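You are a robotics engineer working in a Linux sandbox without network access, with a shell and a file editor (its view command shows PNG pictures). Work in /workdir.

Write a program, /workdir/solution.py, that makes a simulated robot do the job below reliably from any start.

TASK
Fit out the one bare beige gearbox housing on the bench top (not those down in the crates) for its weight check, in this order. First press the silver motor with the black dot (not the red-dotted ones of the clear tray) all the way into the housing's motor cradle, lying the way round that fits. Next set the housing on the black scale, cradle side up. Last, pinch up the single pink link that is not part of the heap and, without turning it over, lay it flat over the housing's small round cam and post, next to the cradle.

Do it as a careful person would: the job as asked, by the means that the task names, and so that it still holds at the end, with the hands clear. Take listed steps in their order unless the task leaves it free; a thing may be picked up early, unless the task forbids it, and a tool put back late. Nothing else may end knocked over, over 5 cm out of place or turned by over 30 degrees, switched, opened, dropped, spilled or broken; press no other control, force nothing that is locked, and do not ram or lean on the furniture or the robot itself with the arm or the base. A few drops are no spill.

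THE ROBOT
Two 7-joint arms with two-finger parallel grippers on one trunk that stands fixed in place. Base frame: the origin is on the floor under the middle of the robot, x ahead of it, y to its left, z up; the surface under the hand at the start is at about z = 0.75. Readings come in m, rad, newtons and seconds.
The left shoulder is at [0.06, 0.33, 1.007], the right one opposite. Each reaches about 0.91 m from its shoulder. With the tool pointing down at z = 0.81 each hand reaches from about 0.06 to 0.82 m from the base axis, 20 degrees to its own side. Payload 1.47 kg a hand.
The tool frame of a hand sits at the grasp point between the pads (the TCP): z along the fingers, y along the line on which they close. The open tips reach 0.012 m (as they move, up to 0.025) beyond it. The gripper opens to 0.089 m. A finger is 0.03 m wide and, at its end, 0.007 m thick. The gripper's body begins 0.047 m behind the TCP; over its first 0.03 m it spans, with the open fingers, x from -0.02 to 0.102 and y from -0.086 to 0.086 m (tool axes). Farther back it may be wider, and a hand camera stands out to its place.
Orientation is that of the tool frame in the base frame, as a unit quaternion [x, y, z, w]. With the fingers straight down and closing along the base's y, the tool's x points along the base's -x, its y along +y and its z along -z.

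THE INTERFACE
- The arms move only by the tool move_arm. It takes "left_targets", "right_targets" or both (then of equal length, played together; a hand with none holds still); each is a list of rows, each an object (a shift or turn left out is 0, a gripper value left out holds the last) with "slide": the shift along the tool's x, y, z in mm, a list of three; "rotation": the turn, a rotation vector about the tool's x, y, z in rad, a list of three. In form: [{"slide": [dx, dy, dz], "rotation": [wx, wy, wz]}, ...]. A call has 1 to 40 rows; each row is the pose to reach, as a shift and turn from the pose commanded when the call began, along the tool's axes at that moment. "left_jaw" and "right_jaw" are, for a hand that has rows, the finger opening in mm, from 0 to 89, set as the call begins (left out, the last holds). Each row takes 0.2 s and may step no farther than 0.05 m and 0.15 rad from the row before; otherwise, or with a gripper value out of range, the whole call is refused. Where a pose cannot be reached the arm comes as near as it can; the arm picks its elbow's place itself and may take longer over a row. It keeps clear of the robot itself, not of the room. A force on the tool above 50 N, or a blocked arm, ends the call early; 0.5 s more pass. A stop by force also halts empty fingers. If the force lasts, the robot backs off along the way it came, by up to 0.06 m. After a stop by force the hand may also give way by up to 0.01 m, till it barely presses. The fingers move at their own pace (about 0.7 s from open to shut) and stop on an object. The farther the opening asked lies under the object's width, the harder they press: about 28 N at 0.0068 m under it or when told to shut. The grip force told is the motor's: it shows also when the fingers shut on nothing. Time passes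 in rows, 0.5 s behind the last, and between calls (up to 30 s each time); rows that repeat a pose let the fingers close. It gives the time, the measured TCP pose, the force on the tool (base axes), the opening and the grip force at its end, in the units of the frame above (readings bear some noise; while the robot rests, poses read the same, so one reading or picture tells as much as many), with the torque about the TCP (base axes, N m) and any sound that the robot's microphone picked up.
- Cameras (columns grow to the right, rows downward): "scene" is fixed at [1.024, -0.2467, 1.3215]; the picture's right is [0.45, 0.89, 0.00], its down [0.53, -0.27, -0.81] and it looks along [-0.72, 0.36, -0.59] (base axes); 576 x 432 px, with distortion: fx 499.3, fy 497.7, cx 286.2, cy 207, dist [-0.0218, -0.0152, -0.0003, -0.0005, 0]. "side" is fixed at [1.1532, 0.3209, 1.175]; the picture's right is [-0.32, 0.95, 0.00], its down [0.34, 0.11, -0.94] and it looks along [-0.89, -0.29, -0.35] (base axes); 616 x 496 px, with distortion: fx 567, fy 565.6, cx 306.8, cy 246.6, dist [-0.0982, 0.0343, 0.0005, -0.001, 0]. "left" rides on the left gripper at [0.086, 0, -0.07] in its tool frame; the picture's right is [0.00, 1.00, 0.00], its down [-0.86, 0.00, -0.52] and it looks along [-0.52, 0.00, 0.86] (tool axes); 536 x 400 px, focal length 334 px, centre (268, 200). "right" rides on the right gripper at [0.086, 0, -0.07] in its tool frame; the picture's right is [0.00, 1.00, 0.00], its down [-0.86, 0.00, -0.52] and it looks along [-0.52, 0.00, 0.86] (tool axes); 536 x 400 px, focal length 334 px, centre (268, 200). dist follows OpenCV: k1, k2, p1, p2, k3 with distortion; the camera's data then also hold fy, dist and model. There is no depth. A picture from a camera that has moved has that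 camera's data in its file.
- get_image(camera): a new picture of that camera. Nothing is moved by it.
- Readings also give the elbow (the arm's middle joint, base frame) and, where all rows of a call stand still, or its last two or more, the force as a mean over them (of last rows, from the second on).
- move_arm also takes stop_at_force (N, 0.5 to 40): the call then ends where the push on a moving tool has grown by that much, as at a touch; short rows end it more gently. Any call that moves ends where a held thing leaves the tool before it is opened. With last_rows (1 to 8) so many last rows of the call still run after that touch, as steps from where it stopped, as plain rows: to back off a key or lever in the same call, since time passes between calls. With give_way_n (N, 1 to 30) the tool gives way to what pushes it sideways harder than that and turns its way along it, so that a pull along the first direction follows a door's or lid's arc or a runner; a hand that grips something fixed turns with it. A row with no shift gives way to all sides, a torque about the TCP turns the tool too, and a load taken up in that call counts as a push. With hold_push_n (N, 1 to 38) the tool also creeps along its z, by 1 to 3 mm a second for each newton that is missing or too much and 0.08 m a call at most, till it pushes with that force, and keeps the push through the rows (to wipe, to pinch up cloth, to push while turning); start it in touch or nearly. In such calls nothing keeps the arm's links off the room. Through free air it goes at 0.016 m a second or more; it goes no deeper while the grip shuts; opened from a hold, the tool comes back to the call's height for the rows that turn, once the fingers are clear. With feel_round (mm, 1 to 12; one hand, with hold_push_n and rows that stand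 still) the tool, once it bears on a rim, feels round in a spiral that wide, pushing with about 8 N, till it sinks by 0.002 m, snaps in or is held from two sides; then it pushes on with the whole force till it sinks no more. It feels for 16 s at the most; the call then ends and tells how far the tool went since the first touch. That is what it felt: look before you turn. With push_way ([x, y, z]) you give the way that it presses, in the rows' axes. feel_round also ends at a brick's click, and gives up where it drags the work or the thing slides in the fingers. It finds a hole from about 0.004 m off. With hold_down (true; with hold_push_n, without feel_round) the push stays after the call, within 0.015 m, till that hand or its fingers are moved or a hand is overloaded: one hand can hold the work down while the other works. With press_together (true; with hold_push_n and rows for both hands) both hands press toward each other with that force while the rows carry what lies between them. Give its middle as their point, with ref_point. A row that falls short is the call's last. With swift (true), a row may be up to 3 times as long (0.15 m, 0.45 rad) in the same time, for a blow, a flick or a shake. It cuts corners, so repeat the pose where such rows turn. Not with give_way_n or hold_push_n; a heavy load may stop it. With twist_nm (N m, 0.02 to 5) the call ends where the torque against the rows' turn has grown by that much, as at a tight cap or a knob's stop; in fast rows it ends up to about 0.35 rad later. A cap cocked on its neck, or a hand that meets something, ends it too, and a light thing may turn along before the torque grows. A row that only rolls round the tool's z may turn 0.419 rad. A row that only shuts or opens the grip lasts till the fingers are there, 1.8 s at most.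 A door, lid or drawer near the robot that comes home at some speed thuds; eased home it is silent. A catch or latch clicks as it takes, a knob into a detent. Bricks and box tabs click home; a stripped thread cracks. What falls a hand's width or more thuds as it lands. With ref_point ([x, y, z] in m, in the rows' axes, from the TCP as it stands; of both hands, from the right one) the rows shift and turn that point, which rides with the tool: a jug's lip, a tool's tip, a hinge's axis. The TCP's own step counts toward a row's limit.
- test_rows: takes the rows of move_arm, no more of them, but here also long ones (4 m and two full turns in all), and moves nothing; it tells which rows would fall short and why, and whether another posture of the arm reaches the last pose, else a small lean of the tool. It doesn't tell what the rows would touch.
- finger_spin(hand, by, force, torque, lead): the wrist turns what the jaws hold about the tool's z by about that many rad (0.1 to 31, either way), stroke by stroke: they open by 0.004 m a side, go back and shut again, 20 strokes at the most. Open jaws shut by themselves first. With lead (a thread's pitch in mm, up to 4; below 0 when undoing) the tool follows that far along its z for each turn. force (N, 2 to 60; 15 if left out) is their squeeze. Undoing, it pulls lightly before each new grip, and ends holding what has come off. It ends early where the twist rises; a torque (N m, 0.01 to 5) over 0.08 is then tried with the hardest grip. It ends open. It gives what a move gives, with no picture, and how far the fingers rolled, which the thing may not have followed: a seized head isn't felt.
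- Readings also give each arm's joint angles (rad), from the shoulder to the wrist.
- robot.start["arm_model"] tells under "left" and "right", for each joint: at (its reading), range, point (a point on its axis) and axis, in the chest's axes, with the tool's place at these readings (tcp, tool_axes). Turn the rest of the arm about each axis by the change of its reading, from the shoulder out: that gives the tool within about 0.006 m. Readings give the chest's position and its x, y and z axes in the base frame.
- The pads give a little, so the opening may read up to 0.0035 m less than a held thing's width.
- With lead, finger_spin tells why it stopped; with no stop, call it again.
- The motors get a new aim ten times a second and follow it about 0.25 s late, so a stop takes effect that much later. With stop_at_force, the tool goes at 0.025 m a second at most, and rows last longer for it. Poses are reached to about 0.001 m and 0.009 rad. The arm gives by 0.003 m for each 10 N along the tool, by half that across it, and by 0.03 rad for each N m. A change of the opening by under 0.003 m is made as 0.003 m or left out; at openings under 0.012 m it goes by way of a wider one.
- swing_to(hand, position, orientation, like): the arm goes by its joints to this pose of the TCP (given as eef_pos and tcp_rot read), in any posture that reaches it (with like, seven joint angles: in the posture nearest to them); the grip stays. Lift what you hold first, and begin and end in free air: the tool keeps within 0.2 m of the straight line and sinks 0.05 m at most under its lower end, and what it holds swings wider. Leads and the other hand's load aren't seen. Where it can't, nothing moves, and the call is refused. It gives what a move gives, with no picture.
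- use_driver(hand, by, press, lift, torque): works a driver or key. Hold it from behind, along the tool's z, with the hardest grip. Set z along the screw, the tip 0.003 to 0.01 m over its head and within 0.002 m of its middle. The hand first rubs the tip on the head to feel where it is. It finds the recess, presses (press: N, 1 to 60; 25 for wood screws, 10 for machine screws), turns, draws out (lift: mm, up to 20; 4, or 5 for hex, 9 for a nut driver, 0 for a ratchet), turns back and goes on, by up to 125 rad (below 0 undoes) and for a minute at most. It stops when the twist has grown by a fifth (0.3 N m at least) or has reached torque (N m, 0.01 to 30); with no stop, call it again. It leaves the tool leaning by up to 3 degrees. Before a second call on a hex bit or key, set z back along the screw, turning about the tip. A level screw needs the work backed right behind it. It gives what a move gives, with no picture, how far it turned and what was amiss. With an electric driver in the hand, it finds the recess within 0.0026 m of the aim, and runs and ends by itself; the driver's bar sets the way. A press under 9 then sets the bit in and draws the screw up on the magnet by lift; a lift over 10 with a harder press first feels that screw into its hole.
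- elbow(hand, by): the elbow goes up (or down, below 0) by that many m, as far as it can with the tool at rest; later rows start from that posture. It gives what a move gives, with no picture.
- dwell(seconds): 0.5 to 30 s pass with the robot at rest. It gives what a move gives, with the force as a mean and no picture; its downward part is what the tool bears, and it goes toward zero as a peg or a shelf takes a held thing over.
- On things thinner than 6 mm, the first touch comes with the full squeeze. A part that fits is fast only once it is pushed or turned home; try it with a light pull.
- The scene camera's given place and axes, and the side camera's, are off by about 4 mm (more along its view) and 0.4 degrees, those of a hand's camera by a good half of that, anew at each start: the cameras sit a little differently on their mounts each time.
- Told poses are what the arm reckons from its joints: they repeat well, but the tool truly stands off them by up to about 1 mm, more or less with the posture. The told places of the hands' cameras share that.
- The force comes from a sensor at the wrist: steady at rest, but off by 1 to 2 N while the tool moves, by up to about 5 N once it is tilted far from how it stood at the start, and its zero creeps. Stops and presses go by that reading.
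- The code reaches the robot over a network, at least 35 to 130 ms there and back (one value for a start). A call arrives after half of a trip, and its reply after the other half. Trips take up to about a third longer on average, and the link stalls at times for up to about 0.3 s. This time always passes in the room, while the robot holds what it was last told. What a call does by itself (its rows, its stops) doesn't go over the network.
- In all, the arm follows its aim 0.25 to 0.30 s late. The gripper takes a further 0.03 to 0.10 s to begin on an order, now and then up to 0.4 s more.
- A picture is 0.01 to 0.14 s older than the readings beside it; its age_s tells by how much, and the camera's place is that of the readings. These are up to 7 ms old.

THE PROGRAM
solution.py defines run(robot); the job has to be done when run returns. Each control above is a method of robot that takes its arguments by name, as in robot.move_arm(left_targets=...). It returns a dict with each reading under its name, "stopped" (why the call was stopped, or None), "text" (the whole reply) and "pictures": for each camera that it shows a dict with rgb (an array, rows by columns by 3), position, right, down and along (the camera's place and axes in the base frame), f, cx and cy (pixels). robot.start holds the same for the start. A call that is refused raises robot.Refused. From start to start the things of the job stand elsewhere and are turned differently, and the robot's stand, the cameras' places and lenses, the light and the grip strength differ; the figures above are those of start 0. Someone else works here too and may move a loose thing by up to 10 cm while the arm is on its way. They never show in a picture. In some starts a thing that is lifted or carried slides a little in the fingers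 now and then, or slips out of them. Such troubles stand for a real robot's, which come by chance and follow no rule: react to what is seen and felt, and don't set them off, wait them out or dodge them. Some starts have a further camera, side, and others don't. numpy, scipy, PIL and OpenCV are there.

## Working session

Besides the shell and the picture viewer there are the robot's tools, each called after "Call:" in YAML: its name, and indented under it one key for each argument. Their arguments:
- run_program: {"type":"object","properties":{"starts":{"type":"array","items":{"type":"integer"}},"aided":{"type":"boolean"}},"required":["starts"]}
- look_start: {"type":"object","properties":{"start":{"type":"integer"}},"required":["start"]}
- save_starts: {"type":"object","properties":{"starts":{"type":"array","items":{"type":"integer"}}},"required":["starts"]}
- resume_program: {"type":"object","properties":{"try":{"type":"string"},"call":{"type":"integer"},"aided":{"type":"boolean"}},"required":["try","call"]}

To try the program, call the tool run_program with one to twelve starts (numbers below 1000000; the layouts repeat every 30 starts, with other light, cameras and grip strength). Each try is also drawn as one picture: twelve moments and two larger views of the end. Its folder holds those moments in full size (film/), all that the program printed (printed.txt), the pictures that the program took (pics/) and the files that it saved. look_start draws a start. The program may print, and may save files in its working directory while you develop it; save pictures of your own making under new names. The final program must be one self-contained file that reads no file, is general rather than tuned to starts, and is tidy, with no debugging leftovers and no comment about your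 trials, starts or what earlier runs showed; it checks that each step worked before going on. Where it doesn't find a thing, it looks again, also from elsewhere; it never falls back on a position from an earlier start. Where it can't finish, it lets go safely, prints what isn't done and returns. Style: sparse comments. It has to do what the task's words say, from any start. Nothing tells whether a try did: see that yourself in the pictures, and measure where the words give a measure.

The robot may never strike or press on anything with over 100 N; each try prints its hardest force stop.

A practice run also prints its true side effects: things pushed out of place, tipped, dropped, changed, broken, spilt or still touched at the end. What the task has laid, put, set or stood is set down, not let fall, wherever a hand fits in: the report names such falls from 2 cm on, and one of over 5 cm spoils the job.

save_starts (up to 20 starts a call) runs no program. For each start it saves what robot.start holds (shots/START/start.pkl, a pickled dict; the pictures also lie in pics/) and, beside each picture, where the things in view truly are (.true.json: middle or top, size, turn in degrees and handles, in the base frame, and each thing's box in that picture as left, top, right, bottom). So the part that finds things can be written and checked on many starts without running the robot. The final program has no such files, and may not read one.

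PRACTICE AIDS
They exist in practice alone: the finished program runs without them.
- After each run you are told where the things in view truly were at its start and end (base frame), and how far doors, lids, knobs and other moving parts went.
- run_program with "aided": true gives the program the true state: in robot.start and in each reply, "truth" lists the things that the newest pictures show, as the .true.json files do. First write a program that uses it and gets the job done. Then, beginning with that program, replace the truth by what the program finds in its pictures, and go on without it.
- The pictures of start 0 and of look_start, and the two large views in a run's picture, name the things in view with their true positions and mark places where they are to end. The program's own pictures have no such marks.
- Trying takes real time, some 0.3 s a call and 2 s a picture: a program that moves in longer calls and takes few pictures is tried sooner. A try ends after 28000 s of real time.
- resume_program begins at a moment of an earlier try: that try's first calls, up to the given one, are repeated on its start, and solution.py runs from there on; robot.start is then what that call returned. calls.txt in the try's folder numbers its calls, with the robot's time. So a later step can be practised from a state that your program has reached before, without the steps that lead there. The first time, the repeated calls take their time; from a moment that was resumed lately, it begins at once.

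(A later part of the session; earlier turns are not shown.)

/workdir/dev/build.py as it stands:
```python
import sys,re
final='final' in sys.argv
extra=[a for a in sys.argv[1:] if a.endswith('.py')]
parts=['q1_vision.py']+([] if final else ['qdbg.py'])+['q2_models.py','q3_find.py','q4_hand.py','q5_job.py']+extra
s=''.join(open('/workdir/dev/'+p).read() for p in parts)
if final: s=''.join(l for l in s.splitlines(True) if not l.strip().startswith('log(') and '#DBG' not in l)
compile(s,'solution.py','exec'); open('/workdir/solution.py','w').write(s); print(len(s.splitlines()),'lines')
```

Call:
run_program:
  starts: [122,123,124,125,126,127,128,129,130,131,132,133]
  aided: false

```text
start 122: the program ran to its end; ended at 191 s after 144 calls; force stops 0; side effects: none; picture: runs/057_start122/film.png
truly, at the start (base frame, m): bare housing middle [0.33, 0.18, 0.761], turned 32.0 degrees; parts scale pan top [0.577, -0.12, 0.768], turned 90.0 degrees; crank link middle [0.397, -0.067, 0.752], turned -157.0 degrees; cam and post top [0.334, 0.201, 0.765], turned 32.0 degrees; reject dish middle [0.54, 0.085, 0.762], turned 90.0 degrees; black-dotted motor middle [0.443, 0.03, 0.757], turned 90.0 degrees; parts scale middle [0.595, -0.12, 0.759], turned 90.0 degrees; marker pen middle [0.61, 0.08, 0.759], turned 102.0 degrees; rubber stamp middle [0.65, -0.27, 0.789], turned -180.0 degrees; parts scale tare button middle [0.681, -0.065, 0.769], slid to -0.0 (shut 0.0, open 0.002); ink pad middle [0.575, -0.375, 0.758], turned 90.0 degrees; toy motor middle [0.725, 0.132, 0.772], turned 92.0 degrees; toy motor middle [0.725, 0.106, 0.772], turned 91.0 degrees; toy motor middle [0.726, 0.082, 0.772], turned 93.0 degrees; toy motor middle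 [0.727, 0.057, 0.772], turned 92.0 degrees; toy motor middle [0.767, 0.158, 0.772], turned 91.0 degrees
truly, at the end (base frame, m): bare housing middle [0.577, -0.119, 0.779], turned 180.0 degrees; parts scale pan top [0.577, -0.12, 0.768], turned 90.0 degrees; crank link middle [0.564, -0.135, 0.785], turned 180.0 degrees; cam and post top [0.562, -0.135, 0.783], turned 180.0 degrees; black-dotted motor middle [0.593, -0.155, 0.777], turned 180.0 degrees; parts scale middle [0.595, -0.12, 0.759], turned 90.0 degrees; parts scale tare button middle [0.681, -0.065, 0.769], slid to -0.0 (shut 0.0, open 0.002); rubber stamp middle [0.65, -0.27, 0.789], turned -180.0 degrees; piece counter middle [0.75, -0.035, 0.759], turned 90.0 degrees; contact arm middle [0.806, -0.15, 0.826], turned to 100.0 degrees (shut -4.0, open 100.0); count key middle [0.768, -0.044, 0.768], slid to -0.0 (shut 0.0, open 0.002); marker pen middle [0.61, 0.08, 0.759], turned 102.0 degrees; reject dish middle [0.54, 0.085, 0.762], turned 90.0 degrees; zero key middle [0.768, -0.02, 0.768], slid to -0.0 (shut 0.0, open 0.002); toy motor middle [0.727, 0.057, 0.772], turned 92.0 degrees; toy motor middle [0.726, 0.082, 0.772], turned 93.0 degrees
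truly, parts that move: parts scale tare button slides from 0 (shut) to 2 (open) mm: -0 at the start, -0 to -0 on the way, -0 at the end; contact arm turns from -4 (shut) to 100 (open) degrees: 100 at the start, 100 to 100 on the way, 100 at the end; count key slides from 0 (shut) to 2 (open) mm: -0 at the start, -0 to -0 on the way, -0 at the end; zero key slides from 0 (shut) to 2 (open) mm: -0 at the start, -0 to -0 on the way, -0 at the end

start 123: the program ran to its end; ended at 266 s after 195 calls; force stops 0; side effects: none; picture: runs/057_start123/film.png
truly, at the start (base frame, m): bare housing middle [0.414, 0.29, 0.761], turned 22.0 degrees; parts scale pan top [0.627, -0.07, 0.768], turned 90.0 degrees; crank link middle [0.468, -0.033, 0.752], turned -57.0 degrees; cam and post top [0.422, 0.31, 0.765], turned 22.0 degrees; reject dish middle [0.59, 0.135, 0.762], turned 90.0 degrees; black-dotted motor middle [0.493, 0.08, 0.757], turned 90.0 degrees; parts scale middle [0.645, -0.07, 0.759], turned 90.0 degrees; marker pen middle [0.66, 0.13, 0.759], turned 102.0 degrees; rubber stamp middle [0.7, -0.22, 0.789], turned -180.0 degrees; parts scale tare button middle [0.731, -0.015, 0.769], slid to -0.0 (shut 0.0, open 0.002); ink pad middle [0.625, -0.325, 0.758], turned 90.0 degrees; toy motor middle [0.775, 0.181, 0.772], turned 92.0 degrees; toy motor middle [0.775, 0.156, 0.772], turned 91.0 degrees; toy motor middle [0.776, 0.131, 0.772], turned 92.0 degrees; toy motor middle [0.777, 0.106, 0.772], turned 91.0 degrees; toy motor middle [0.817, 0.207, 0.772], turned 90.0 degrees
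truly, at the end (base frame, m): bare housing middle [0.627, -0.069, 0.779], turned -180.0 degrees; parts scale pan top [0.627, -0.07, 0.768], turned 90.0 degrees; crank link middle [0.614, -0.086, 0.785], turned -179.0 degrees; cam and post top [0.613, -0.085, 0.783], turned -180.0 degrees; black-dotted motor middle [0.643, -0.105, 0.777], turned -179.0 degrees; parts scale middle [0.645, -0.07, 0.759], turned 90.0 degrees; parts scale tare button middle [0.731, -0.015, 0.769], slid to -0.0 (shut 0.0, open 0.002); rubber stamp middle [0.7, -0.22, 0.789], turned -180.0 degrees; piece counter middle [0.8, 0.015, 0.759], turned 90.0 degrees; contact arm middle [0.856, -0.1, 0.826], turned to 100.0 degrees (shut -4.0, open 100.0); count key middle [0.818, 0.006, 0.768], slid to -0.0 (shut 0.0, open 0.002); marker pen middle [0.66, 0.13, 0.759], turned 102.0 degrees; reject dish middle [0.59, 0.135, 0.762], turned 90.0 degrees; zero key middle [0.818, 0.03, 0.768], slid to -0.0 (shut 0.0, open 0.002); toy motor middle [0.777, 0.106, 0.772], turned 91.0 degrees; toy motor middle [0.776, 0.131, 0.772], turned 92.0 degrees
truly, parts that move: parts scale tare button slides from 0 (shut) to 2 (open) mm: -0 at the start, -0 to -0 on the way, -0 at the end; contact arm turns from -4 (shut) to 100 (open) degrees: 100 at the start, 100 to 100 on the way, 100 at the end; count key slides from 0 (shut) to 2 (open) mm: -0 at the start, -0 to -0 on the way, -0 at the end; zero key slides from 0 (shut) to 2 (open) mm: -0 at the start, -0 to -0 on the way, -0 at the end

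start 124: the program ran to its end; ended at 222 s after 168 calls; force stops 0; side effects: none; picture: runs/057_start124/film.png
truly, at the start (base frame, m): bare housing middle [0.399, 0.189, 0.761], turned -82.0 degrees; parts scale pan top [0.627, -0.17, 0.768], turned 90.0 degrees; crank link middle [0.42, -0.079, 0.752], turned 75.0 degrees; cam and post top [0.417, 0.176, 0.765], turned -82.0 degrees; black-dotted motor middle [0.493, -0.02, 0.757], turned 90.0 degrees; reject dish middle [0.59, 0.035, 0.762], turned 90.0 degrees; parts scale middle [0.645, -0.17, 0.759], turned 90.0 degrees; marker pen middle [0.66, 0.03, 0.759], turned 102.0 degrees; parts scale tare button middle [0.731, -0.115, 0.769], slid to -0.0 (shut 0.0, open 0.002); rubber stamp middle [0.7, -0.32, 0.789], turned -180.0 degrees; toy motor middle [0.775, 0.081, 0.772], turned 92.0 degrees; toy motor middle [0.775, 0.056, 0.772], turned 91.0 degrees
truly, at the end (base frame, m): bare housing middle [0.627, -0.17, 0.779], turned -180.0 degrees; parts scale pan top [0.627, -0.17, 0.768], turned 90.0 degrees; crank link middle [0.613, -0.187, 0.785], turned 180.0 degrees; cam and post top [0.612, -0.186, 0.783], turned -180.0 degrees; black-dotted motor middle [0.642, -0.206, 0.777], turned -180.0 degrees; parts scale middle [0.645, -0.17, 0.759], turned 90.0 degrees; parts scale tare button middle [0.731, -0.115, 0.769], slid to -0.0 (shut 0.0, open 0.002); rubber stamp middle [0.7, -0.32, 0.789], turned -180.0 degrees; piece counter middle [0.8, -0.085, 0.759], turned 90.0 degrees; contact arm middle [0.856, -0.2, 0.826], turned to 100.0 degrees (shut -4.0, open 100.0); count key middle [0.818, -0.094, 0.768], slid to -0.0 (shut 0.0, open 0.002); marker pen middle [0.66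, 0.03, 0.759], turned 102.0 degrees; reject dish middle [0.59, 0.035, 0.762], turned 90.0 degrees; zero key middle [0.818, -0.07, 0.768], slid to -0.0 (shut 0.0, open 0.002); toy motor middle [0.777, 0.006, 0.772], turned 91.0 degrees; toy motor middle [0.776, 0.031, 0.772], turned 92.0 degrees
truly, parts that move: parts scale tare button slides from 0 (shut) to 2 (open) mm: -0 at the start, -0 to -0 on the way, -0 at the end; count key slides from 0 (shut) to 2 (open) mm: -0 at the start, -0 to -0 on the way, -0 at the end; zero key slides from 0 (shut) to 2 (open) mm: -0 at the start, -0 to -0 on the way, -0 at the end; contact arm turns from -4 (shut) to 100 (open) degrees: 100 at the start, 100 to 100 on the way, 100 at the end

start 125: the program ran to its end; ended at 210 s after 161 calls; force stops 0; side effects: none; picture: runs/057_start125/film.png
truly, at the start (base frame, m): bare housing middle [0.448, 0.116, 0.761], turned -9.0 degrees; parts scale pan top [0.627, -0.12, 0.768], turned 90.0 degrees; crank link middle [0.5, -0.085, 0.752], turned -48.0 degrees; cam and post top [0.465, 0.129, 0.765], turned -9.0 degrees; reject dish middle [0.59, 0.085, 0.762], turned 90.0 degrees; black-dotted motor middle [0.493, 0.03, 0.757], turned 90.0 degrees; marker pen middle [0.66, 0.08, 0.759], turned 102.0 degrees; parts scale middle [0.645, -0.12, 0.759], turned 90.0 degrees; rubber stamp middle [0.7, -0.27, 0.789], turned -180.0 degrees; ink pad middle [0.625, -0.375, 0.758], turned 90.0 degrees; toy motor middle [0.775, 0.132, 0.772], turned 92.0 degrees; toy motor middle [0.775, 0.107, 0.772], turned 91.0 degrees; toy motor middle [0.776, 0.082, 0.772], turned 93.0 degrees; toy motor middle [0.777, 0.057, 0.772], turned 92.0 degrees; parts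 scale tare button middle [0.731, -0.065, 0.769], slid to -0.0 (shut 0.0, open 0.002); toy motor middle [0.817, 0.158, 0.772], turned 91.0 degrees
truly, at the end (base frame, m): bare housing middle [0.628, -0.119, 0.779], turned -180.0 degrees; parts scale pan top [0.627, -0.12, 0.768], turned 90.0 degrees; crank link middle [0.614, -0.136, 0.785], turned -179.0 degrees; cam and post top [0.613, -0.135, 0.783], turned -180.0 degrees; black-dotted motor middle [0.644, -0.155, 0.777], turned -180.0 degrees; parts scale middle [0.645, -0.12, 0.759], turned 90.0 degrees; parts scale tare button middle [0.731, -0.065, 0.769], slid to -0.0 (shut 0.0, open 0.002); rubber stamp middle [0.7, -0.27, 0.789], turned -180.0 degrees; piece counter middle [0.8, -0.035, 0.759], turned 90.0 degrees; contact arm middle [0.856, -0.15, 0.826], turned to 100.0 degrees (shut -4.0, open 100.0); count key middle [0.818, -0.044, 0.768], slid to -0.0 (shut 0.0, open 0.002); marker pen middle [0.66, 0.08, 0.759], turned 102.0 degrees; reject dish middle [0.59, 0.085, 0.762], turned 90.0 degrees; zero key middle [0.818, -0.02, 0.768], slid to -0.0 (shut 0.0, open 0.002); toy motor middle [0.777, 0.057, 0.772], turned 92.0 degrees; toy motor middle [0.776, 0.082, 0.772], turned 93.0 degrees
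truly, parts that move: parts scale tare button slides from 0 (shut) to 2 (open) mm: -0 at the start, -0 to -0 on the way, -0 at the end; contact arm turns from -4 (shut) to 100 (open) degrees: 100 at the start, 100 to 100 on the way, 100 at the end; count key slides from 0 (shut) to 2 (open) mm: -0 at the start, -0 to -0 on the way, -0 at the end; zero key slides from 0 (shut) to 2 (open) mm: -0 at the start, -0 to -0 on the way, -0 at the end

start 126: the program ran to its end; ended at 240 s after 173 calls; force stops 0; side effects: none; picture: runs/057_start126/film.png
truly, at the start (base frame, m): bare housing middle [0.325, 0.175, 0.761], turned 163.0 degrees; parts scale pan top [0.577, -0.12, 0.768], turned 90.0 degrees; crank link middle [0.377, -0.031, 0.752], turned -118.0 degrees; cam and post top [0.307, 0.164, 0.765], turned 163.0 degrees; parts scale middle [0.595, -0.12, 0.759], turned 90.0 degrees; black-dotted motor middle [0.443, 0.03, 0.757], turned 90.0 degrees; rubber stamp middle [0.65, -0.27, 0.789], turned -180.0 degrees; parts scale tare button middle [0.681, -0.065, 0.769], slid to -0.0 (shut 0.0, open 0.002); reject dish middle [0.54, 0.085, 0.762], turned 90.0 degrees; marker pen middle [0.61, 0.08, 0.759], turned 102.0 degrees; ink pad middle [0.575, -0.375, 0.758], turned 90.0 degrees; piece counter middle [0.75, -0.035, 0.759], turned 90.0 degrees; contact arm middle [0.806, -0.15, 0.826], turned to 100.0 degrees (shut -4.0, open 100.0); toy motor middle [0.727, 0.056, 0.772], turned 91.0 degrees; motor cover middle [0.682, 0.5, 0.756], turned 165.0 degrees; count key middle [0.768, -0.044, 0.768], slid to -0.0 (shut 0.0, open 0.002)
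truly, at the end (base frame, m): bare housing middle [0.579, -0.119, 0.779], turned -180.0 degrees; parts scale pan top [0.577, -0.12, 0.768], turned 90.0 degrees; crank link middle [0.565, -0.135, 0.785], turned 180.0 degrees; cam and post top [0.564, -0.134, 0.783], turned -180.0 degrees; black-dotted motor middle [0.594, -0.155, 0.777], turned -180.0 degrees; parts scale middle [0.595, -0.12, 0.759], turned 90.0 degrees; parts scale tare button middle [0.681, -0.065, 0.769], slid to -0.0 (shut 0.0, open 0.002); rubber stamp middle [0.65, -0.27, 0.789], turned -180.0 degrees; piece counter middle [0.75, -0.035, 0.759], turned 90.0 degrees; contact arm middle [0.806, -0.15, 0.826], turned to 100.0 degrees (shut -4.0, open 100.0); count key middle [0.768, -0.044, 0.768], slid to -0.0 (shut 0.0, open 0.002); marker pen middle [0.61, 0.08, 0.759], turned 102.0 degrees; zero key middle [0.768, -0.02, 0.768], slid to -0.0 (shut 0.0, open 0.002); reject dish middle [0.54, 0.085, 0.762], turned 90.0 degrees; toy motor middle [0.727, 0.056, 0.772], turned 91.0 degrees; toy motor middle [0.726, 0.081, 0.772], turned 92.0 degrees
truly, parts that move: parts scale tare button slides from 0 (shut) to 2 (open) mm: -0 at the start, -0 to -0 on the way, -0 at the end; contact arm turns from -4 (shut) to 100 (open) degrees: 100 at the start, 100 to 100 on the way, 100 at the end; count key slides from 0 (shut) to 2 (open) mm: -0 at the start, -0 to -0 on the way, -0 at the end; zero key slides from 0 (shut) to 2 (open) mm: -0 at the start, -0 to -0 on the way, -0 at the end

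start 127: the program ran to its end; ended at 229 s after 162 calls; force stops 0; side effects: none; picture: runs/057_start127/film.png
truly, at the start (base frame, m): bare housing middle [0.438, 0.165, 0.761], turned -33.0 degrees; parts scale pan top [0.577, -0.17, 0.768], turned 90.0 degrees; crank link middle [0.404, -0.102, 0.752], turned 112.0 degrees; cam and post top [0.458, 0.17, 0.765], turned -33.0 degrees; rubber stamp middle [0.65, -0.32, 0.789], turned -180.0 degrees; parts scale middle [0.595, -0.17, 0.759], turned 90.0 degrees; reject dish middle [0.54, 0.035, 0.762], turned 90.0 degrees; parts scale tare button middle [0.681, -0.115, 0.769], slid to -0.0 (shut 0.0, open 0.002); contact arm middle [0.806, -0.2, 0.826], turned to 100.0 degrees (shut -4.0, open 100.0); ink pad middle [0.575, -0.425, 0.758], turned 90.0 degrees; black-dotted motor middle [0.443, -0.02, 0.757], turned 90.0 degrees; marker pen middle [0.61, 0.03, 0.759], turned 102.0 degrees; count key middle [0.768, -0.094, 0.768], slid to -0.0 (shut 0.0, open 0.002); piece counter middle [0.75, -0.085, 0.759], turned 90.0 degrees; zero key middle [0.768, -0.07, 0.768], slid to -0.0 (shut 0.0, open 0.002); toy motor middle [0.725, 0.082, 0.772], turned 92.0 degrees
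truly, at the end (base frame, m): bare housing middle [0.578, -0.169, 0.779], turned -180.0 degrees; parts scale pan top [0.577, -0.17, 0.768], turned 90.0 degrees; crank link middle [0.564, -0.186, 0.785], turned 180.0 degrees; cam and post top [0.564, -0.185, 0.783], turned -180.0 degrees; black-dotted motor middle [0.594, -0.205, 0.777], turned -180.0 degrees; parts scale middle [0.595, -0.17, 0.759], turned 90.0 degrees; parts scale tare button middle [0.681, -0.115, 0.769], slid to -0.0 (shut 0.0, open 0.002); rubber stamp middle [0.65, -0.32, 0.789], turned -180.0 degrees; piece counter middle [0.75, -0.085, 0.759], turned 90.0 degrees; contact arm middle [0.806, -0.2, 0.826], turned to 100.0 degrees (shut -4.0, open 100.0); count key middle [0.768, -0.094, 0.768], slid to -0.0 (shut 0.0, open 0.002); marker pen middle [0.61, 0.03, 0.759], turned 102.0 degrees; reject dish middle [0.54, 0.035, 0.762], turned 90.0 degrees; toy motor middle [0.727, 0.007, 0.772], turned 92.0 degrees; toy motor middle [0.726, 0.032, 0.772], turned 93.0 degrees; toy motor middle [0.77, 0.008, 0.772], turned 92.0 degrees
truly, parts that move: parts scale tare button slides from 0 (shut) to 2 (open) mm: -0 at the start, -0 to -0 on the way, -0 at the end; contact arm turns from -4 (shut) to 100 (open) degrees: 100 at the start, 100 to 100 on the way, 100 at the end; count key slides from 0 (shut) to 2 (open) mm: -0 at the start, -0 to -0 on the way, -0 at the end; zero key slides from 0 (shut) to 2 (open) mm: -0 at the start, -0 to -0 on the way, -0 at the end

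start 128: the program ran to its end; ended at 307 s after 264 calls; force stops 0; side effects: none; picture: runs/057_start128/film.png
truly, at the start (base frame, m): bare housing middle [0.435, 0.239, 0.761], turned 121.0 degrees; parts scale pan top [0.577, -0.12, 0.768], turned 90.0 degrees; crank link middle [0.43, -0.008, 0.752], turned -16.0 degrees; cam and post top [0.414, 0.243, 0.765], turned 121.0 degrees; black-dotted motor middle [0.443, 0.03, 0.757], turned 90.0 degrees; parts scale middle [0.595, -0.12, 0.759], turned 90.0 degrees; reject dish middle [0.54, 0.085, 0.762], turned 90.0 degrees; parts scale tare button middle [0.681, -0.065, 0.769], slid to -0.0 (shut 0.0, open 0.002); marker pen middle [0.61, 0.08, 0.759], turned 102.0 degrees; rubber stamp middle [0.65, -0.27, 0.789], turned -180.0 degrees; toy motor middle [0.727, 0.056, 0.772], turned 91.0 degrees; piece counter middle [0.75, -0.035, 0.759], turned 90.0 degrees; contact arm middle [0.806, -0.15, 0.826], turned to 100.0 degrees (shut -4.0, open 100.0); ink pad middle [0.575, -0.375, 0.758], turned 90.0 degrees; count key middle [0.768, -0.044, 0.768], slid to -0.0 (shut 0.0, open 0.002); toy motor middle [0.726, 0.081, 0.772], turned 92.0 degrees
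truly, at the end (base frame, m): bare housing middle [0.577, -0.119, 0.779], turned -179.0 degrees; parts scale pan top [0.577, -0.12, 0.768], turned 90.0 degrees; crank link middle [0.563, -0.136, 0.785], turned -179.0 degrees; cam and post top [0.562, -0.135, 0.783], turned -179.0 degrees; black-dotted motor middle [0.593, -0.155, 0.777], turned -179.0 degrees; parts scale middle [0.595, -0.12, 0.759], turned 90.0 degrees; parts scale tare button middle [0.681, -0.065, 0.769], slid to -0.0 (shut 0.0, open 0.002); rubber stamp middle [0.65, -0.27, 0.789], turned -180.0 degrees; piece counter middle [0.75, -0.035, 0.759], turned 90.0 degrees; contact arm middle [0.806, -0.15, 0.826], turned to 100.0 degrees (shut -4.0, open 100.0); count key middle [0.768, -0.044, 0.768], slid to -0.0 (shut 0.0, open 0.002); marker pen middle [0.61, 0.08, 0.759], turned 102.0 degrees; reject dish middle [0.54, 0.085, 0.762], turned 90.0 degrees; zero key middle [0.768, -0.02, 0.768], slid to -0.0 (shut 0.0, open 0.002); toy motor middle [0.727, 0.056, 0.772], turned 91.0 degrees; toy motor middle [0.726, 0.081, 0.772], turned 92.0 degrees
truly, parts that move: parts scale tare button slides from 0 (shut) to 2 (open) mm: -0 at the start, -0 to -0 on the way, -0 at the end; contact arm turns from -4 (shut) to 100 (open) degrees: 100 at the start, 100 to 100 on the way, 100 at the end; count key slides from 0 (shut) to 2 (open) mm: -0 at the start, -0 to -0 on the way, -0 at the end; zero key slides from 0 (shut) to 2 (open) mm: -0 at the start, -0 to -0 on the way, -0 at the end
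Trying again: the motor left the fingers
Trying again: the link shifted in the fingers

start 129: the program ran to its end; ended at 330 s after 229 calls; force stops 1, the hardest at 50 N; side effects: none; picture: runs/057_start129/film.png
truly, at the start (base frame, m): bare housing middle [0.388, 0.149, 0.761], turned -54.0 degrees; parts scale pan top [0.577, -0.12, 0.768], turned 90.0 degrees; crank link middle [0.382, -0.077, 0.752], turned -139.0 degrees; cam and post top [0.409, 0.146, 0.765], turned -54.0 degrees; parts scale middle [0.595, -0.12, 0.759], turned 90.0 degrees; reject dish middle [0.54, 0.085, 0.762], turned 90.0 degrees; black-dotted motor middle [0.443, 0.03, 0.757], turned 90.0 degrees; marker pen middle [0.61, 0.08, 0.759], turned 102.0 degrees; parts scale tare button middle [0.681, -0.065, 0.769], slid to -0.0 (shut 0.0, open 0.002); rubber stamp middle [0.65, -0.27, 0.789], turned -180.0 degrees; toy motor middle [0.725, 0.132, 0.772], turned 92.0 degrees; toy motor middle [0.725, 0.106, 0.772], turned 91.0 degrees; toy motor middle [0.726, 0.082, 0.772], turned 93.0 degrees; toy motor middle [0.767, 0.158, 0.772], turned 91.0 degrees; ink pad middle [0.575, -0.375, 0.758], turned 90.0 degrees; piece counter middle [0.75, -0.035, 0.759], turned 90.0 degrees
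truly, at the end (base frame, m): bare housing middle [0.576, -0.12, 0.779], turned -180.0 degrees; parts scale pan top [0.577, -0.12, 0.768], turned 90.0 degrees; crank link middle [0.563, -0.137, 0.785], turned -179.0 degrees; cam and post top [0.562, -0.136, 0.783], turned -180.0 degrees; black-dotted motor middle [0.592, -0.156, 0.777], turned -180.0 degrees; parts scale middle [0.595, -0.12, 0.759], turned 90.0 degrees; parts scale tare button middle [0.681, -0.065, 0.769], slid to -0.0 (shut 0.0, open 0.002); rubber stamp middle [0.65, -0.27, 0.789], turned -180.0 degrees; piece counter middle [0.75, -0.035, 0.759], turned 90.0 degrees; contact arm middle [0.806, -0.15, 0.826], turned to 100.0 degrees (shut -4.0, open 100.0); count key middle [0.768, -0.044, 0.768], slid to -0.0 (shut 0.0, open 0.002); marker pen middle [0.61, 0.08, 0.759], turned 102.0 degrees; reject dish middle [0.54, 0.085, 0.762], turned 90.0 degrees; zero key middle [0.768, -0.02, 0.768], slid to -0.0 (shut 0.0, open 0.002); toy motor middle [0.727, 0.057, 0.772], turned 92.0 degrees; toy motor middle [0.726, 0.082, 0.772], turned 93.0 degrees
truly, parts that move: parts scale tare button slides from 0 (shut) to 2 (open) mm: -0 at the start, -0 to -0 on the way, -0 at the end; contact arm turns from -4 (shut) to 100 (open) degrees: 100 at the start, 100 to 100 on the way, 100 at the end; count key slides from 0 (shut) to 2 (open) mm: -0 at the start, -0 to -0 on the way, -0 at the end; zero key slides from 0 (shut) to 2 (open) mm: -0 at the start, -0 to -0 on the way, -0 at the end
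Trying again: the motor left the fingers
Trying again: the motor left the fingers
Trying again: the motor left the fingers

start 130: the program ran to its end; ended at 232 s after 185 calls; force stops 0; side effects: none; picture: runs/057_start130/film.png
truly, at the start (base frame, m): bare housing middle [0.314, 0.194, 0.761], turned -66.0 degrees; parts scale pan top [0.577, -0.07, 0.768], turned 90.0 degrees; crank link middle [0.439, 0.04, 0.752], turned -23.0 degrees; cam and post top [0.334, 0.187, 0.765], turned -66.0 degrees; parts scale middle [0.595, -0.07, 0.759], turned 90.0 degrees; reject dish middle [0.54, 0.135, 0.762], turned 90.0 degrees; rubber stamp middle [0.65, -0.22, 0.789], turned -180.0 degrees; marker pen middle [0.61, 0.13, 0.759], turned 102.0 degrees; toy motor middle [0.725, 0.182, 0.772], turned 92.0 degrees; black-dotted motor middle [0.443, 0.08, 0.757], turned 90.0 degrees; parts scale tare button middle [0.681, -0.015, 0.769], slid to -0.0 (shut 0.0, open 0.002); toy motor middle [0.725, 0.156, 0.772], turned 91.0 degrees; toy motor middle [0.767, 0.208, 0.772], turned 91.0 degrees; toy motor middle [0.768, 0.183, 0.772], turned 92.0 degrees; toy motor middle [0.726, 0.132, 0.772], turned 93.0 degrees; ink pad middle [0.575, -0.325, 0.758], turned 90.0 degrees
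truly, at the end (base frame, m): bare housing middle [0.578, -0.07, 0.779], turned -180.0 degrees; parts scale pan top [0.577, -0.07, 0.768], turned 90.0 degrees; crank link middle [0.564, -0.086, 0.785], turned -179.0 degrees; cam and post top [0.563, -0.085, 0.783], turned -180.0 degrees; black-dotted motor middle [0.593, -0.106, 0.777], turned -180.0 degrees; parts scale middle [0.595, -0.07, 0.759], turned 90.0 degrees; parts scale tare button middle [0.681, -0.015, 0.769], slid to -0.0 (shut 0.0, open 0.002); rubber stamp middle [0.65, -0.22, 0.789], turned -180.0 degrees; piece counter middle [0.75, 0.015, 0.759], turned 90.0 degrees; count key middle [0.768, 0.006, 0.768], slid to -0.0 (shut 0.0, open 0.002); marker pen middle [0.61, 0.13, 0.759], turned 102.0 degrees; reject dish middle [0.54, 0.135, 0.762], turned 90.0 degrees; zero key middle [0.768, 0.03, 0.768], slid to -0.0 (shut 0.0, open 0.002); toy motor middle [0.727, 0.107, 0.772], turned 92.0 degrees; toy motor middle [0.726, 0.132, 0.772], turned 93.0 degrees; toy motor middle [0.77, 0.108, 0.772], turned 92.0 degrees
truly, parts that move: parts scale tare button slides from 0 (shut) to 2 (open) mm: -0 at the start, -0 to -0 on the way, -0 at the end; contact arm turns from -4 (shut) to 100 (open) degrees: 100 at the start, 100 to 100 on the way, 100 at the end; count key slides from 0 (shut) to 2 (open) mm: -0 at the start, -0 to -0 on the way, -0 at the end; zero key slides from 0 (shut) to 2 (open) mm: -0 at the start, -0 to -0 on the way, -0 at the end

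start 131: the program ran to its end; ended at 279 s after 204 calls; force stops 0; side effects: none; picture: runs/057_start131/film.png
truly, at the start (base frame, m): bare housing middle [0.468, 0.232, 0.761], turned 44.0 degrees; parts scale pan top [0.577, -0.12, 0.768], turned 90.0 degrees; crank link middle [0.338, -0.072, 0.752], turned -4.0 degrees; cam and post top [0.468, 0.253, 0.765], turned 44.0 degrees; parts scale middle [0.595, -0.12, 0.759], turned 90.0 degrees; rubber stamp middle [0.65, -0.27, 0.789], turned -180.0 degrees; parts scale tare button middle [0.681, -0.065, 0.769], slid to -0.0 (shut 0.0, open 0.002); contact arm middle [0.806, -0.15, 0.826], turned to 100.0 degrees (shut -4.0, open 100.0); black-dotted motor middle [0.443, 0.03, 0.757], turned 90.0 degrees; piece counter middle [0.75, -0.035, 0.759], turned 90.0 degrees; ink pad middle [0.575, -0.375, 0.758], turned 90.0 degrees; count key middle [0.768, -0.044, 0.768], slid to -0.0 (shut 0.0, open 0.002); reject dish middle [0.54, 0.085, 0.762], turned 90.0 degrees; marker pen middle [0.61, 0.08, 0.759], turned 102.0 degrees; zero key middle [0.768, -0.02, 0.768], slid to -0.0 (shut 0.0, open 0.002); toy motor middle [0.727, 0.057, 0.772], turned 92.0 degrees
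truly, at the end (base frame, m): bare housing middle [0.578, -0.12, 0.779], turned -180.0 degrees; parts scale pan top [0.577, -0.12, 0.768], turned 90.0 degrees; crank link middle [0.565, -0.136, 0.785], turned -180.0 degrees; cam and post top [0.563, -0.135, 0.783], turned -180.0 degrees; black-dotted motor middle [0.594, -0.156, 0.777], turned -180.0 degrees; parts scale middle [0.595, -0.12, 0.759], turned 90.0 degrees; parts scale tare button middle [0.681, -0.065, 0.769], slid to -0.0 (shut 0.0, open 0.002); rubber stamp middle [0.65, -0.27, 0.789], turned -180.0 degrees; piece counter middle [0.75, -0.035, 0.759], turned 90.0 degrees; contact arm middle [0.806, -0.15, 0.826], turned to 100.0 degrees (shut -4.0, open 100.0); count key middle [0.768, -0.044, 0.768], slid to -0.0 (shut 0.0, open 0.002); marker pen middle [0.61, 0.08, 0.759], turned 102.0 degrees; reject dish middle [0.54, 0.085, 0.762], turned 90.0 degrees; zero key middle [0.768, -0.02, 0.768], slid to -0.0 (shut 0.0, open 0.002); toy motor middle [0.727, 0.057, 0.772], turned 92.0 degrees; toy motor middle [0.726, 0.082, 0.772], turned 93.0 degrees
truly, parts that move: parts scale tare button slides from 0 (shut) to 2 (open) mm: -0 at the start, -0 to -0 on the way, -0 at the end; contact arm turns from -4 (shut) to 100 (open) degrees: 100 at the start, 100 to 100 on the way, 100 at the end; count key slides from 0 (shut) to 2 (open) mm: -0 at the start, -0 to -0 on the way, -0 at the end; zero key slides from 0 (shut) to 2 (open) mm: -0 at the start, -0 to -0 on the way, -0 at the end
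Trying again: the housing shifted in the fingers

start 132: the program ran to its end; ended at 229 s after 196 calls; force stops 0; side effects: none; picture: runs/057_start132/film.png
truly, at the start (base frame, m): bare housing middle [0.404, 0.119, 0.761], turned 126.0 degrees; parts scale pan top [0.627, -0.12, 0.768], turned 90.0 degrees; crank link middle [0.429, -0.083, 0.752], turned 41.0 degrees; cam and post top [0.382, 0.121, 0.765], turned 126.0 degrees; reject dish middle [0.59, 0.085, 0.762], turned 90.0 degrees; black-dotted motor middle [0.493, 0.03, 0.757], turned 90.0 degrees; marker pen middle [0.66, 0.08, 0.759], turned 102.0 degrees; toy motor middle [0.775, 0.132, 0.772], turned 92.0 degrees; toy motor middle [0.775, 0.107, 0.772], turned 91.0 degrees; toy motor middle [0.776, 0.082, 0.772], turned 93.0 degrees; parts scale middle [0.645, -0.12, 0.759], turned 90.0 degrees; toy motor middle [0.777, 0.057, 0.772], turned 92.0 degrees; toy motor middle [0.817, 0.158, 0.772], turned 91.0 degrees; toy motor middle [0.818, 0.133, 0.772], turned 92.0 degrees; toy motor middle [0.818, 0.108, 0.772], turned 91.0 degrees; toy motor middle [0.819, 0.083, 0.772], turned 93.0 degrees
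truly, at the end (base frame, m): bare housing middle [0.628, -0.119, 0.779], turned 180.0 degrees; parts scale pan top [0.627, -0.12, 0.768], turned 90.0 degrees; crank link middle [0.614, -0.135, 0.785], turned 179.0 degrees; cam and post top [0.613, -0.134, 0.783], turned 180.0 degrees; black-dotted motor middle [0.644, -0.155, 0.777], turned 180.0 degrees; parts scale middle [0.645, -0.12, 0.759], turned 90.0 degrees; parts scale tare button middle [0.731, -0.065, 0.769], slid to -0.0 (shut 0.0, open 0.002); rubber stamp middle [0.7, -0.27, 0.789], turned -180.0 degrees; piece counter middle [0.8, -0.035, 0.759], turned 90.0 degrees; marker pen middle [0.66, 0.08, 0.759], turned 102.0 degrees; reject dish middle [0.59, 0.085, 0.762], turned 90.0 degrees; toy motor middle [0.777, 0.057, 0.772], turned 92.0 degrees; toy motor middle [0.776, 0.082, 0.772], turned 93.0 degrees; toy motor middle [0.775, 0.107, 0.772], turned 91.0 degrees; ink pad middle [0.625, -0.375, 0.758], turned 90.0 degrees; toy motor middle [0.775, 0.132, 0.772], turned 92.0 degrees
truly, parts that move: parts scale tare button slides from 0 (shut) to 2 (open) mm: -0 at the start, -0 to -0 on the way, -0 at the end
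Trying again: the link shifted in the fingers

start 133: the program ran to its end; ended at 429 s after 295 calls; force stops 0; side effects: none; picture: runs/057_start133/film.png
truly, at the start (base frame, m): bare housing middle [0.391, 0.18, 0.761], turned -59.0 degrees; parts scale pan top [0.577, -0.07, 0.768], turned 90.0 degrees; crank link middle [0.333, 0.028, 0.752], turned 97.0 degrees; cam and post top [0.412, 0.176, 0.765], turned -59.0 degrees; parts scale middle [0.595, -0.07, 0.759], turned 90.0 degrees; black-dotted motor middle [0.443, 0.08, 0.757], turned 90.0 degrees; rubber stamp middle [0.65, -0.22, 0.789], turned -180.0 degrees; reject dish middle [0.54, 0.135, 0.762], turned 90.0 degrees; parts scale tare button middle [0.681, -0.015, 0.769], slid to -0.0 (shut 0.0, open 0.002); ink pad middle [0.575, -0.325, 0.758], turned 90.0 degrees; marker pen middle [0.61, 0.13, 0.759], turned 102.0 degrees; toy motor middle [0.725, 0.181, 0.772], turned 92.0 degrees; motor cover middle [0.682, 0.55, 0.756], turned 165.0 degrees; contact arm middle [0.806, -0.1, 0.826], turned to 100.0 degrees (shut -4.0, open 100.0); toy motor middle [0.725, 0.156, 0.772], turned 91.0 degrees; toy motor middle [0.767, 0.207, 0.772], turned 90.0 degrees
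truly, at the end (base frame, m): bare housing middle [0.577, -0.07, 0.779], turned -180.0 degrees; parts scale pan top [0.577, -0.07, 0.768], turned 90.0 degrees; crank link middle [0.563, -0.086, 0.785], turned 180.0 degrees; cam and post top [0.562, -0.086, 0.783], turned -180.0 degrees; black-dotted motor middle [0.593, -0.106, 0.777], turned -179.0 degrees; parts scale middle [0.595, -0.07, 0.759], turned 90.0 degrees; parts scale tare button middle [0.681, -0.015, 0.769], slid to -0.0 (shut 0.0, open 0.002); rubber stamp middle [0.65, -0.22, 0.789], turned -180.0 degrees; piece counter middle [0.75, 0.015, 0.759], turned 90.0 degrees; contact arm middle [0.806, -0.1, 0.826], turned to 100.0 degrees (shut -4.0, open 100.0); count key middle [0.768, 0.006, 0.768], slid to -0.0 (shut 0.0, open 0.002); marker pen middle [0.61, 0.13, 0.759], turned 102.0 degrees; reject dish middle [0.54, 0.135, 0.762], turned 90.0 degrees; toy motor middle [0.727, 0.106, 0.772], turned 91.0 degrees; toy motor middle [0.726, 0.131, 0.772], turned 92.0 degrees; toy motor middle [0.77, 0.107, 0.772], turned 91.0 degrees
truly, parts that move: parts scale tare button slides from 0 (shut) to 2 (open) mm: -0 at the start, -0 to -0 on the way, -0 at the end; contact arm turns from -4 (shut) to 100 (open) degrees: 100 at the start, 100 to 100 on the way, 100 at the end; count key slides from 0 (shut) to 2 (open) mm: -0 at the start, -0 to -0 on the way, -0 at the end; zero key slides from 0 (shut) to 2 (open) mm: -0 at the start, -0 to -0 on the way, -0 at the end
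Trying again: the motor left the fingers
Trying again: the link shifted in the fingers
```

View /workdir/runs/057_start129/film.png

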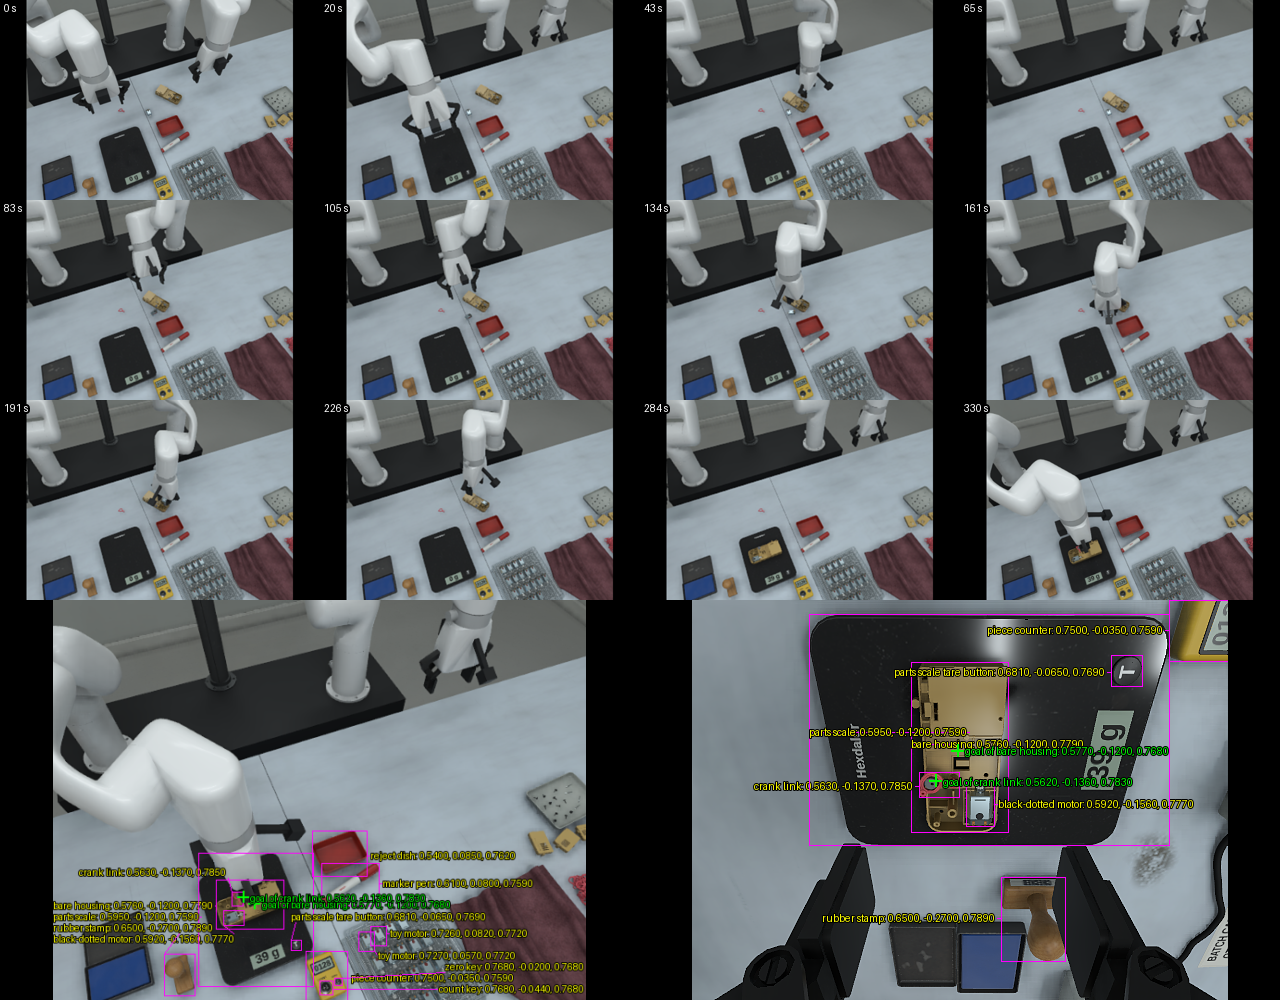

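```bash
cd /workdir/runs/057_start129; ls; cat printed.txt; wc calls.txt; cut -c1-220 calls.txt | sed -n 1,140p
```

```text
calls.txt
film
film.png
pics
printed.txt
solution.py
Trying again: the motor left the fingers
Trying again: the motor left the fingers
Trying again: the motor left the fingers
 229  916 4713 calls.txt
1 4.0 s move_arm
2 6.7 s move_arm
3 10.0 s move_arm
4 11.5 s move_arm
5 12.9 s move_arm
6 13.1 s get_image
7 15.2 s move_arm
8 15.3 s get_image
9 16.4 s move_arm
10 20.0 s move_arm
11 20.1 s get_image
12 24.3 s move_arm
13 27.5 s move_arm
14 29.0 s move_arm
15 30.5 s move_arm
16 30.6 s get_image
17 32.7 s move_arm
18 32.8 s get_image
19 33.9 s move_arm
20 37.6 s move_arm
21 37.7 s get_image
22 42.0 s move_arm
23 43.4 s move_arm
24 43.5 s get_image
25 45.4 s move_arm
26 46.7 s move_arm
27 48.3 s move_arm
28 48.4 s get_image
29 49.7 s move_arm
30 52.0 s move_arm
31 52.1 s get_image
32 56.8 s move_arm
33 59.7 s move_arm
34 59.8 s get_image
35 64.8 s move_arm
36 68.1 s move_arm
37 69.5 s move_arm
38 69.7 s get_image
39 71.4 s move_arm
40 73.1 s move_arm
41 73.2 s get_image
42 76.8 s move_arm
43 76.9 s get_image
44 78.7 s move_arm
45 78.8 s get_image
46 80.3 s move_arm
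47 81.4 s move_arm
48 83.2 s move_arm
49 84.5 s move_arm
50 84.6 s get_image
51 87.4 s move_arm
52 90.3 s move_arm
53 91.8 s move_arm
54 97.0 s move_arm
55 99.5 s move_arm
56 100.8 s move_arm
57 101.8 s move_arm
58 104.8 s move_arm
59 106.1 s move_arm
60 106.2 s get_image
61 109.1 s move_arm
62 111.4 s move_arm
63 112.9 s move_arm
64 113.0 s get_image
65 114.1 s move_arm
66 115.5 s move_arm
67 117.0 s move_arm
68 117.1 s get_image
69 118.8 s move_arm
70 120.5 s move_arm
71 120.7 s get_image
72 122.8 s move_arm
73 123.0 s get_image
74 124.5 s move_arm
75 125.5 s move_arm
76 127.2 s move_arm
77 128.5 s move_arm
78 128.6 s get_image
79 131.5 s move_arm
80 133.8 s move_arm
81 135.3 s move_arm
82 140.7 s move_arm
83 143.2 s move_arm
84 144.5 s move_arm
85 145.6 s move_arm
86 147.9 s move_arm
87 149.1 s move_arm
88 149.3 s get_image
89 152.1 s move_arm
90 154.3 s move_arm
91 155.8 s move_arm
92 155.9 s get_image
93 157.1 s move_arm
94 159.2 s move_arm
95 160.6 s move_arm
96 160.7 s get_image
97 162.4 s move_arm
98 164.1 s move_arm
99 164.2 s get_image
100 166.2 s move_arm
101 166.4 s get_image
102 167.7 s move_arm
103 168.7 s move_arm
104 170.6 s move_arm
105 171.9 s move_arm
106 172.0 s get_image
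107 174.9 s move_arm
108 176.9 s move_arm
109 178.4 s move_arm
110 178.5 s get_image
111 179.6 s move_arm
112 182.3 s move_arm
113 183.8 s move_arm
114 183.9 s get_image
115 185.7 s move_arm
116 187.3 s move_arm
117 187.5 s get_image
118 191.2 s move_arm
119 191.3 s get_image
120 191.4 s get_image
121 192.7 s move_arm
122 192.9 s get_image
123 193.8 s move_arm
124 193.9 s get_image
125 194.8 s move_arm
126 194.9 s get_image
127 195.8 s move_arm
128 196.0 s get_image
129 196.9 s move_arm
130 197.0 s get_image
131 197.9 s move_arm
132 198.0 s get_image
133 199.5 s move_arm
134 201.6 s move_arm
135 202.7 s move_arm
136 203.7 s move_arm
137 207.0 s move_arm
138 208.5 s move_arm
139 208.6 s get_image
140 209.7 s move_arm
```

```bash
cd /workdir/dev; cp /workdir/solution.py old4/final_057.py; cat qdbg.py; grep -n "log(\|#DBG" q4_hand.py q5_job.py | cut -c1-200; sed -n 140,229p /workdir/runs/057_start129/calls.txt | tr '\n' ';'; grep -l "force stop" /workdir/runs/*/* 2>/dev/null | head
```

```text
import pickle
np.set_printoptions(precision=2, suppress=True, linewidth=200)
LOG = open("log.txt", "w")
SHOTS = [0]
def log(*a):
    LOG.write(" ".join(("%.2f" % x) if isinstance(x, (float, np.floating)) else str(x) for x in a) + "\n"); LOG.flush()
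def keep(hand, picture):
    SHOTS[0] += 1
    pickle.dump(dict(pic=picture, opening=hand.opening, correction=np.eye(4) if hand.correction is None else hand.correction, pose=hand.pose, side=hand.side, held=hand.held), open("v%03d.pkl" % SHOTS[0], "wb"))
    log("look", SHOTS[0], hand.side)
def six(t): return np.r_[t[:3, 3], np.degrees(rotvec_of(t))]
q4_hand.py:135:        self.joints = np.array(joints) #DBG
q4_hand.py:144:        log("step", self.side, self.pose[:3, 3].round(1), round(np.degrees(yaw_of(self.pose))), "jaw", jaw, round(self.opening, 1), self.squeeze, self.push, (self.stopped or "")[:90], s
q4_hand.py:194:        log("RES unwound", self.side, six(self.pose), self.joints)
q4_hand.py:229:        keep(self, picture) #DBG
q4_hand.py:243:            log("RES calibrated", self.side, six(tool), share)
q4_hand.py:254:        log("hold", six(slip), share)
q5_job.py:82:                log("RES found", type(kind).__name__, six(self.bench.parts[kind]), np.degrees(tilt_of(pose)))
q5_job.py:92:                log("RES scale", six(scale))
q5_job.py:109:        log("follow", part.name, six(pose), share)
q5_job.py:163:        log("RES picked", part.name, hand.opening, hand.squeeze, six(inv(start) @ pose), share)
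q5_job.py:228:        log("RES slide", part.name, six(pose), way, ahead)
q5_job.py:243:        log("RES take off", part.name, six(inv(self.bench.parts[HOUSING]) @ pose), np.array([o[0] for o in options]), width)
q5_job.py:248:        log("RES pinched", hand.opening, hand.squeeze, hand.pose[2, 3] - tip_reach(width) - z)
q5_job.py:266:            log("RES levered", tilt, hand.push, hand.stopped, hand.opening)
q5_job.py:288:        log("RES roll", hand.opening, hand.squeeze)
q5_job.py:305:        log("RES rolled", six(spot), six(hand.pose))
q5_job.py:366:            log("RES ins", offset, "aim", aim, "turn", np.degrees(turn), "push", hand.push - idle, "CAUGHT" if caught else "")
q5_job.py:372:                log("RES SHOVED")
q5_job.py:415:        log("RES seated?", part.name, six(inv(seat) @ pose), share)
q5_job.py:428:        log("RES inspect", six(housing), done.values())
q5_job.py:508:                log("RES TROUBLE", trouble)
q5_job.py:521:        import traceback; traceback.print_exc() #DBG
140 209.7 s move_arm;141 213.0 s move_arm;142 214.5 s move_arm;143 214.6 s get_image;144 215.5 s move_arm;145 217.8 s move_arm;146 219.8 s move_arm;147 221.2 s move_arm;148 222.3 s move_arm;149 225.6 s move_arm;150 227.0 s move_arm;151 227.2 s get_image;152 228.3 s move_arm;153 231.4 s move_arm;154 234.5 s move_arm;155 234.6 s get_image;156 237.4 s move_arm;157 238.9 s move_arm;158 239.1 s get_image;159 240.8 s move_arm;160 242.4 s move_arm;161 242.6 s get_image;162 246.7 s move_arm;163 246.8 s get_image;164 250.9 s move_arm;165 251.0 s get_image;166 254.9 s move_arm;167 255.1 s get_image;168 257.4 s move_arm;169 259.1 s move_arm;170 260.3 s move_arm;171 261.4 s move_arm;172 265.1 s move_arm;173 265.2 s get_image;174 269.2 s move_arm;175 270.7 s move_arm;176 270.8 s get_image;177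 271.9 s move_arm;178 275.6 s move_arm;179 278.3 s move_arm;180 278.4 s get_image;181 283.6 s move_arm;182 286.4 s move_arm;183 287.9 s move_arm;184 288.0 s get_image;185 289.7 s move_arm;186 291.1 s move_arm;187 292.0 s move_arm;188 293.6 s move_arm;189 293.8 s get_image;190 297.9 s move_arm;191 298.0 s get_image;192 301.9 s move_arm;193 302.0 s get_image;194 302.2 s get_image;195 303.3 s move_arm;196 303.4 s get_image;197 304.3 s move_arm;198 304.5 s get_image;199 305.4 s move_arm;200 305.5 s get_image;201 306.4 s move_arm;202 306.5 s get_image;203 307.5 s move_arm;204 307.6 s get_image;205 308.5 s move_arm;206 308.6 s get_image;207 309.6 s move_arm;208 309.7 s get_image;209 310.6 s move_arm;210 310.7 s get_image;211 311.6 s move_arm;212 311.8 s get_image;213 312.7 s move_arm;214 312.8 s get_image;215 313.7 s move_arm;216 313.8 s get_image;217 314.8 s move_arm;218 314.9 s get_image;219 316.0 s move_arm;220 316.1 s get_image;221 317.6 s move_arm;222 319.2 s move_arm;223 320.3 s move_arm;224 321.4 s move_arm;225 325.5 s move_arm;226 327.1 s move_arm;227 328.6 s move_arm;228 328.7 s get_image;229 330.1 s move_arm;
```

```bash
cd /workdir/dev; python build.py; sed -n 144p q4_hand.py
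```

```text
1471 lines
        log("step", self.side, self.pose[:3, 3].round(1), round(np.degrees(yaw_of(self.pose))), "jaw", jaw, round(self.opening, 1), self.squeeze, self.push, (self.stopped or "")[:90], self.joints)
```

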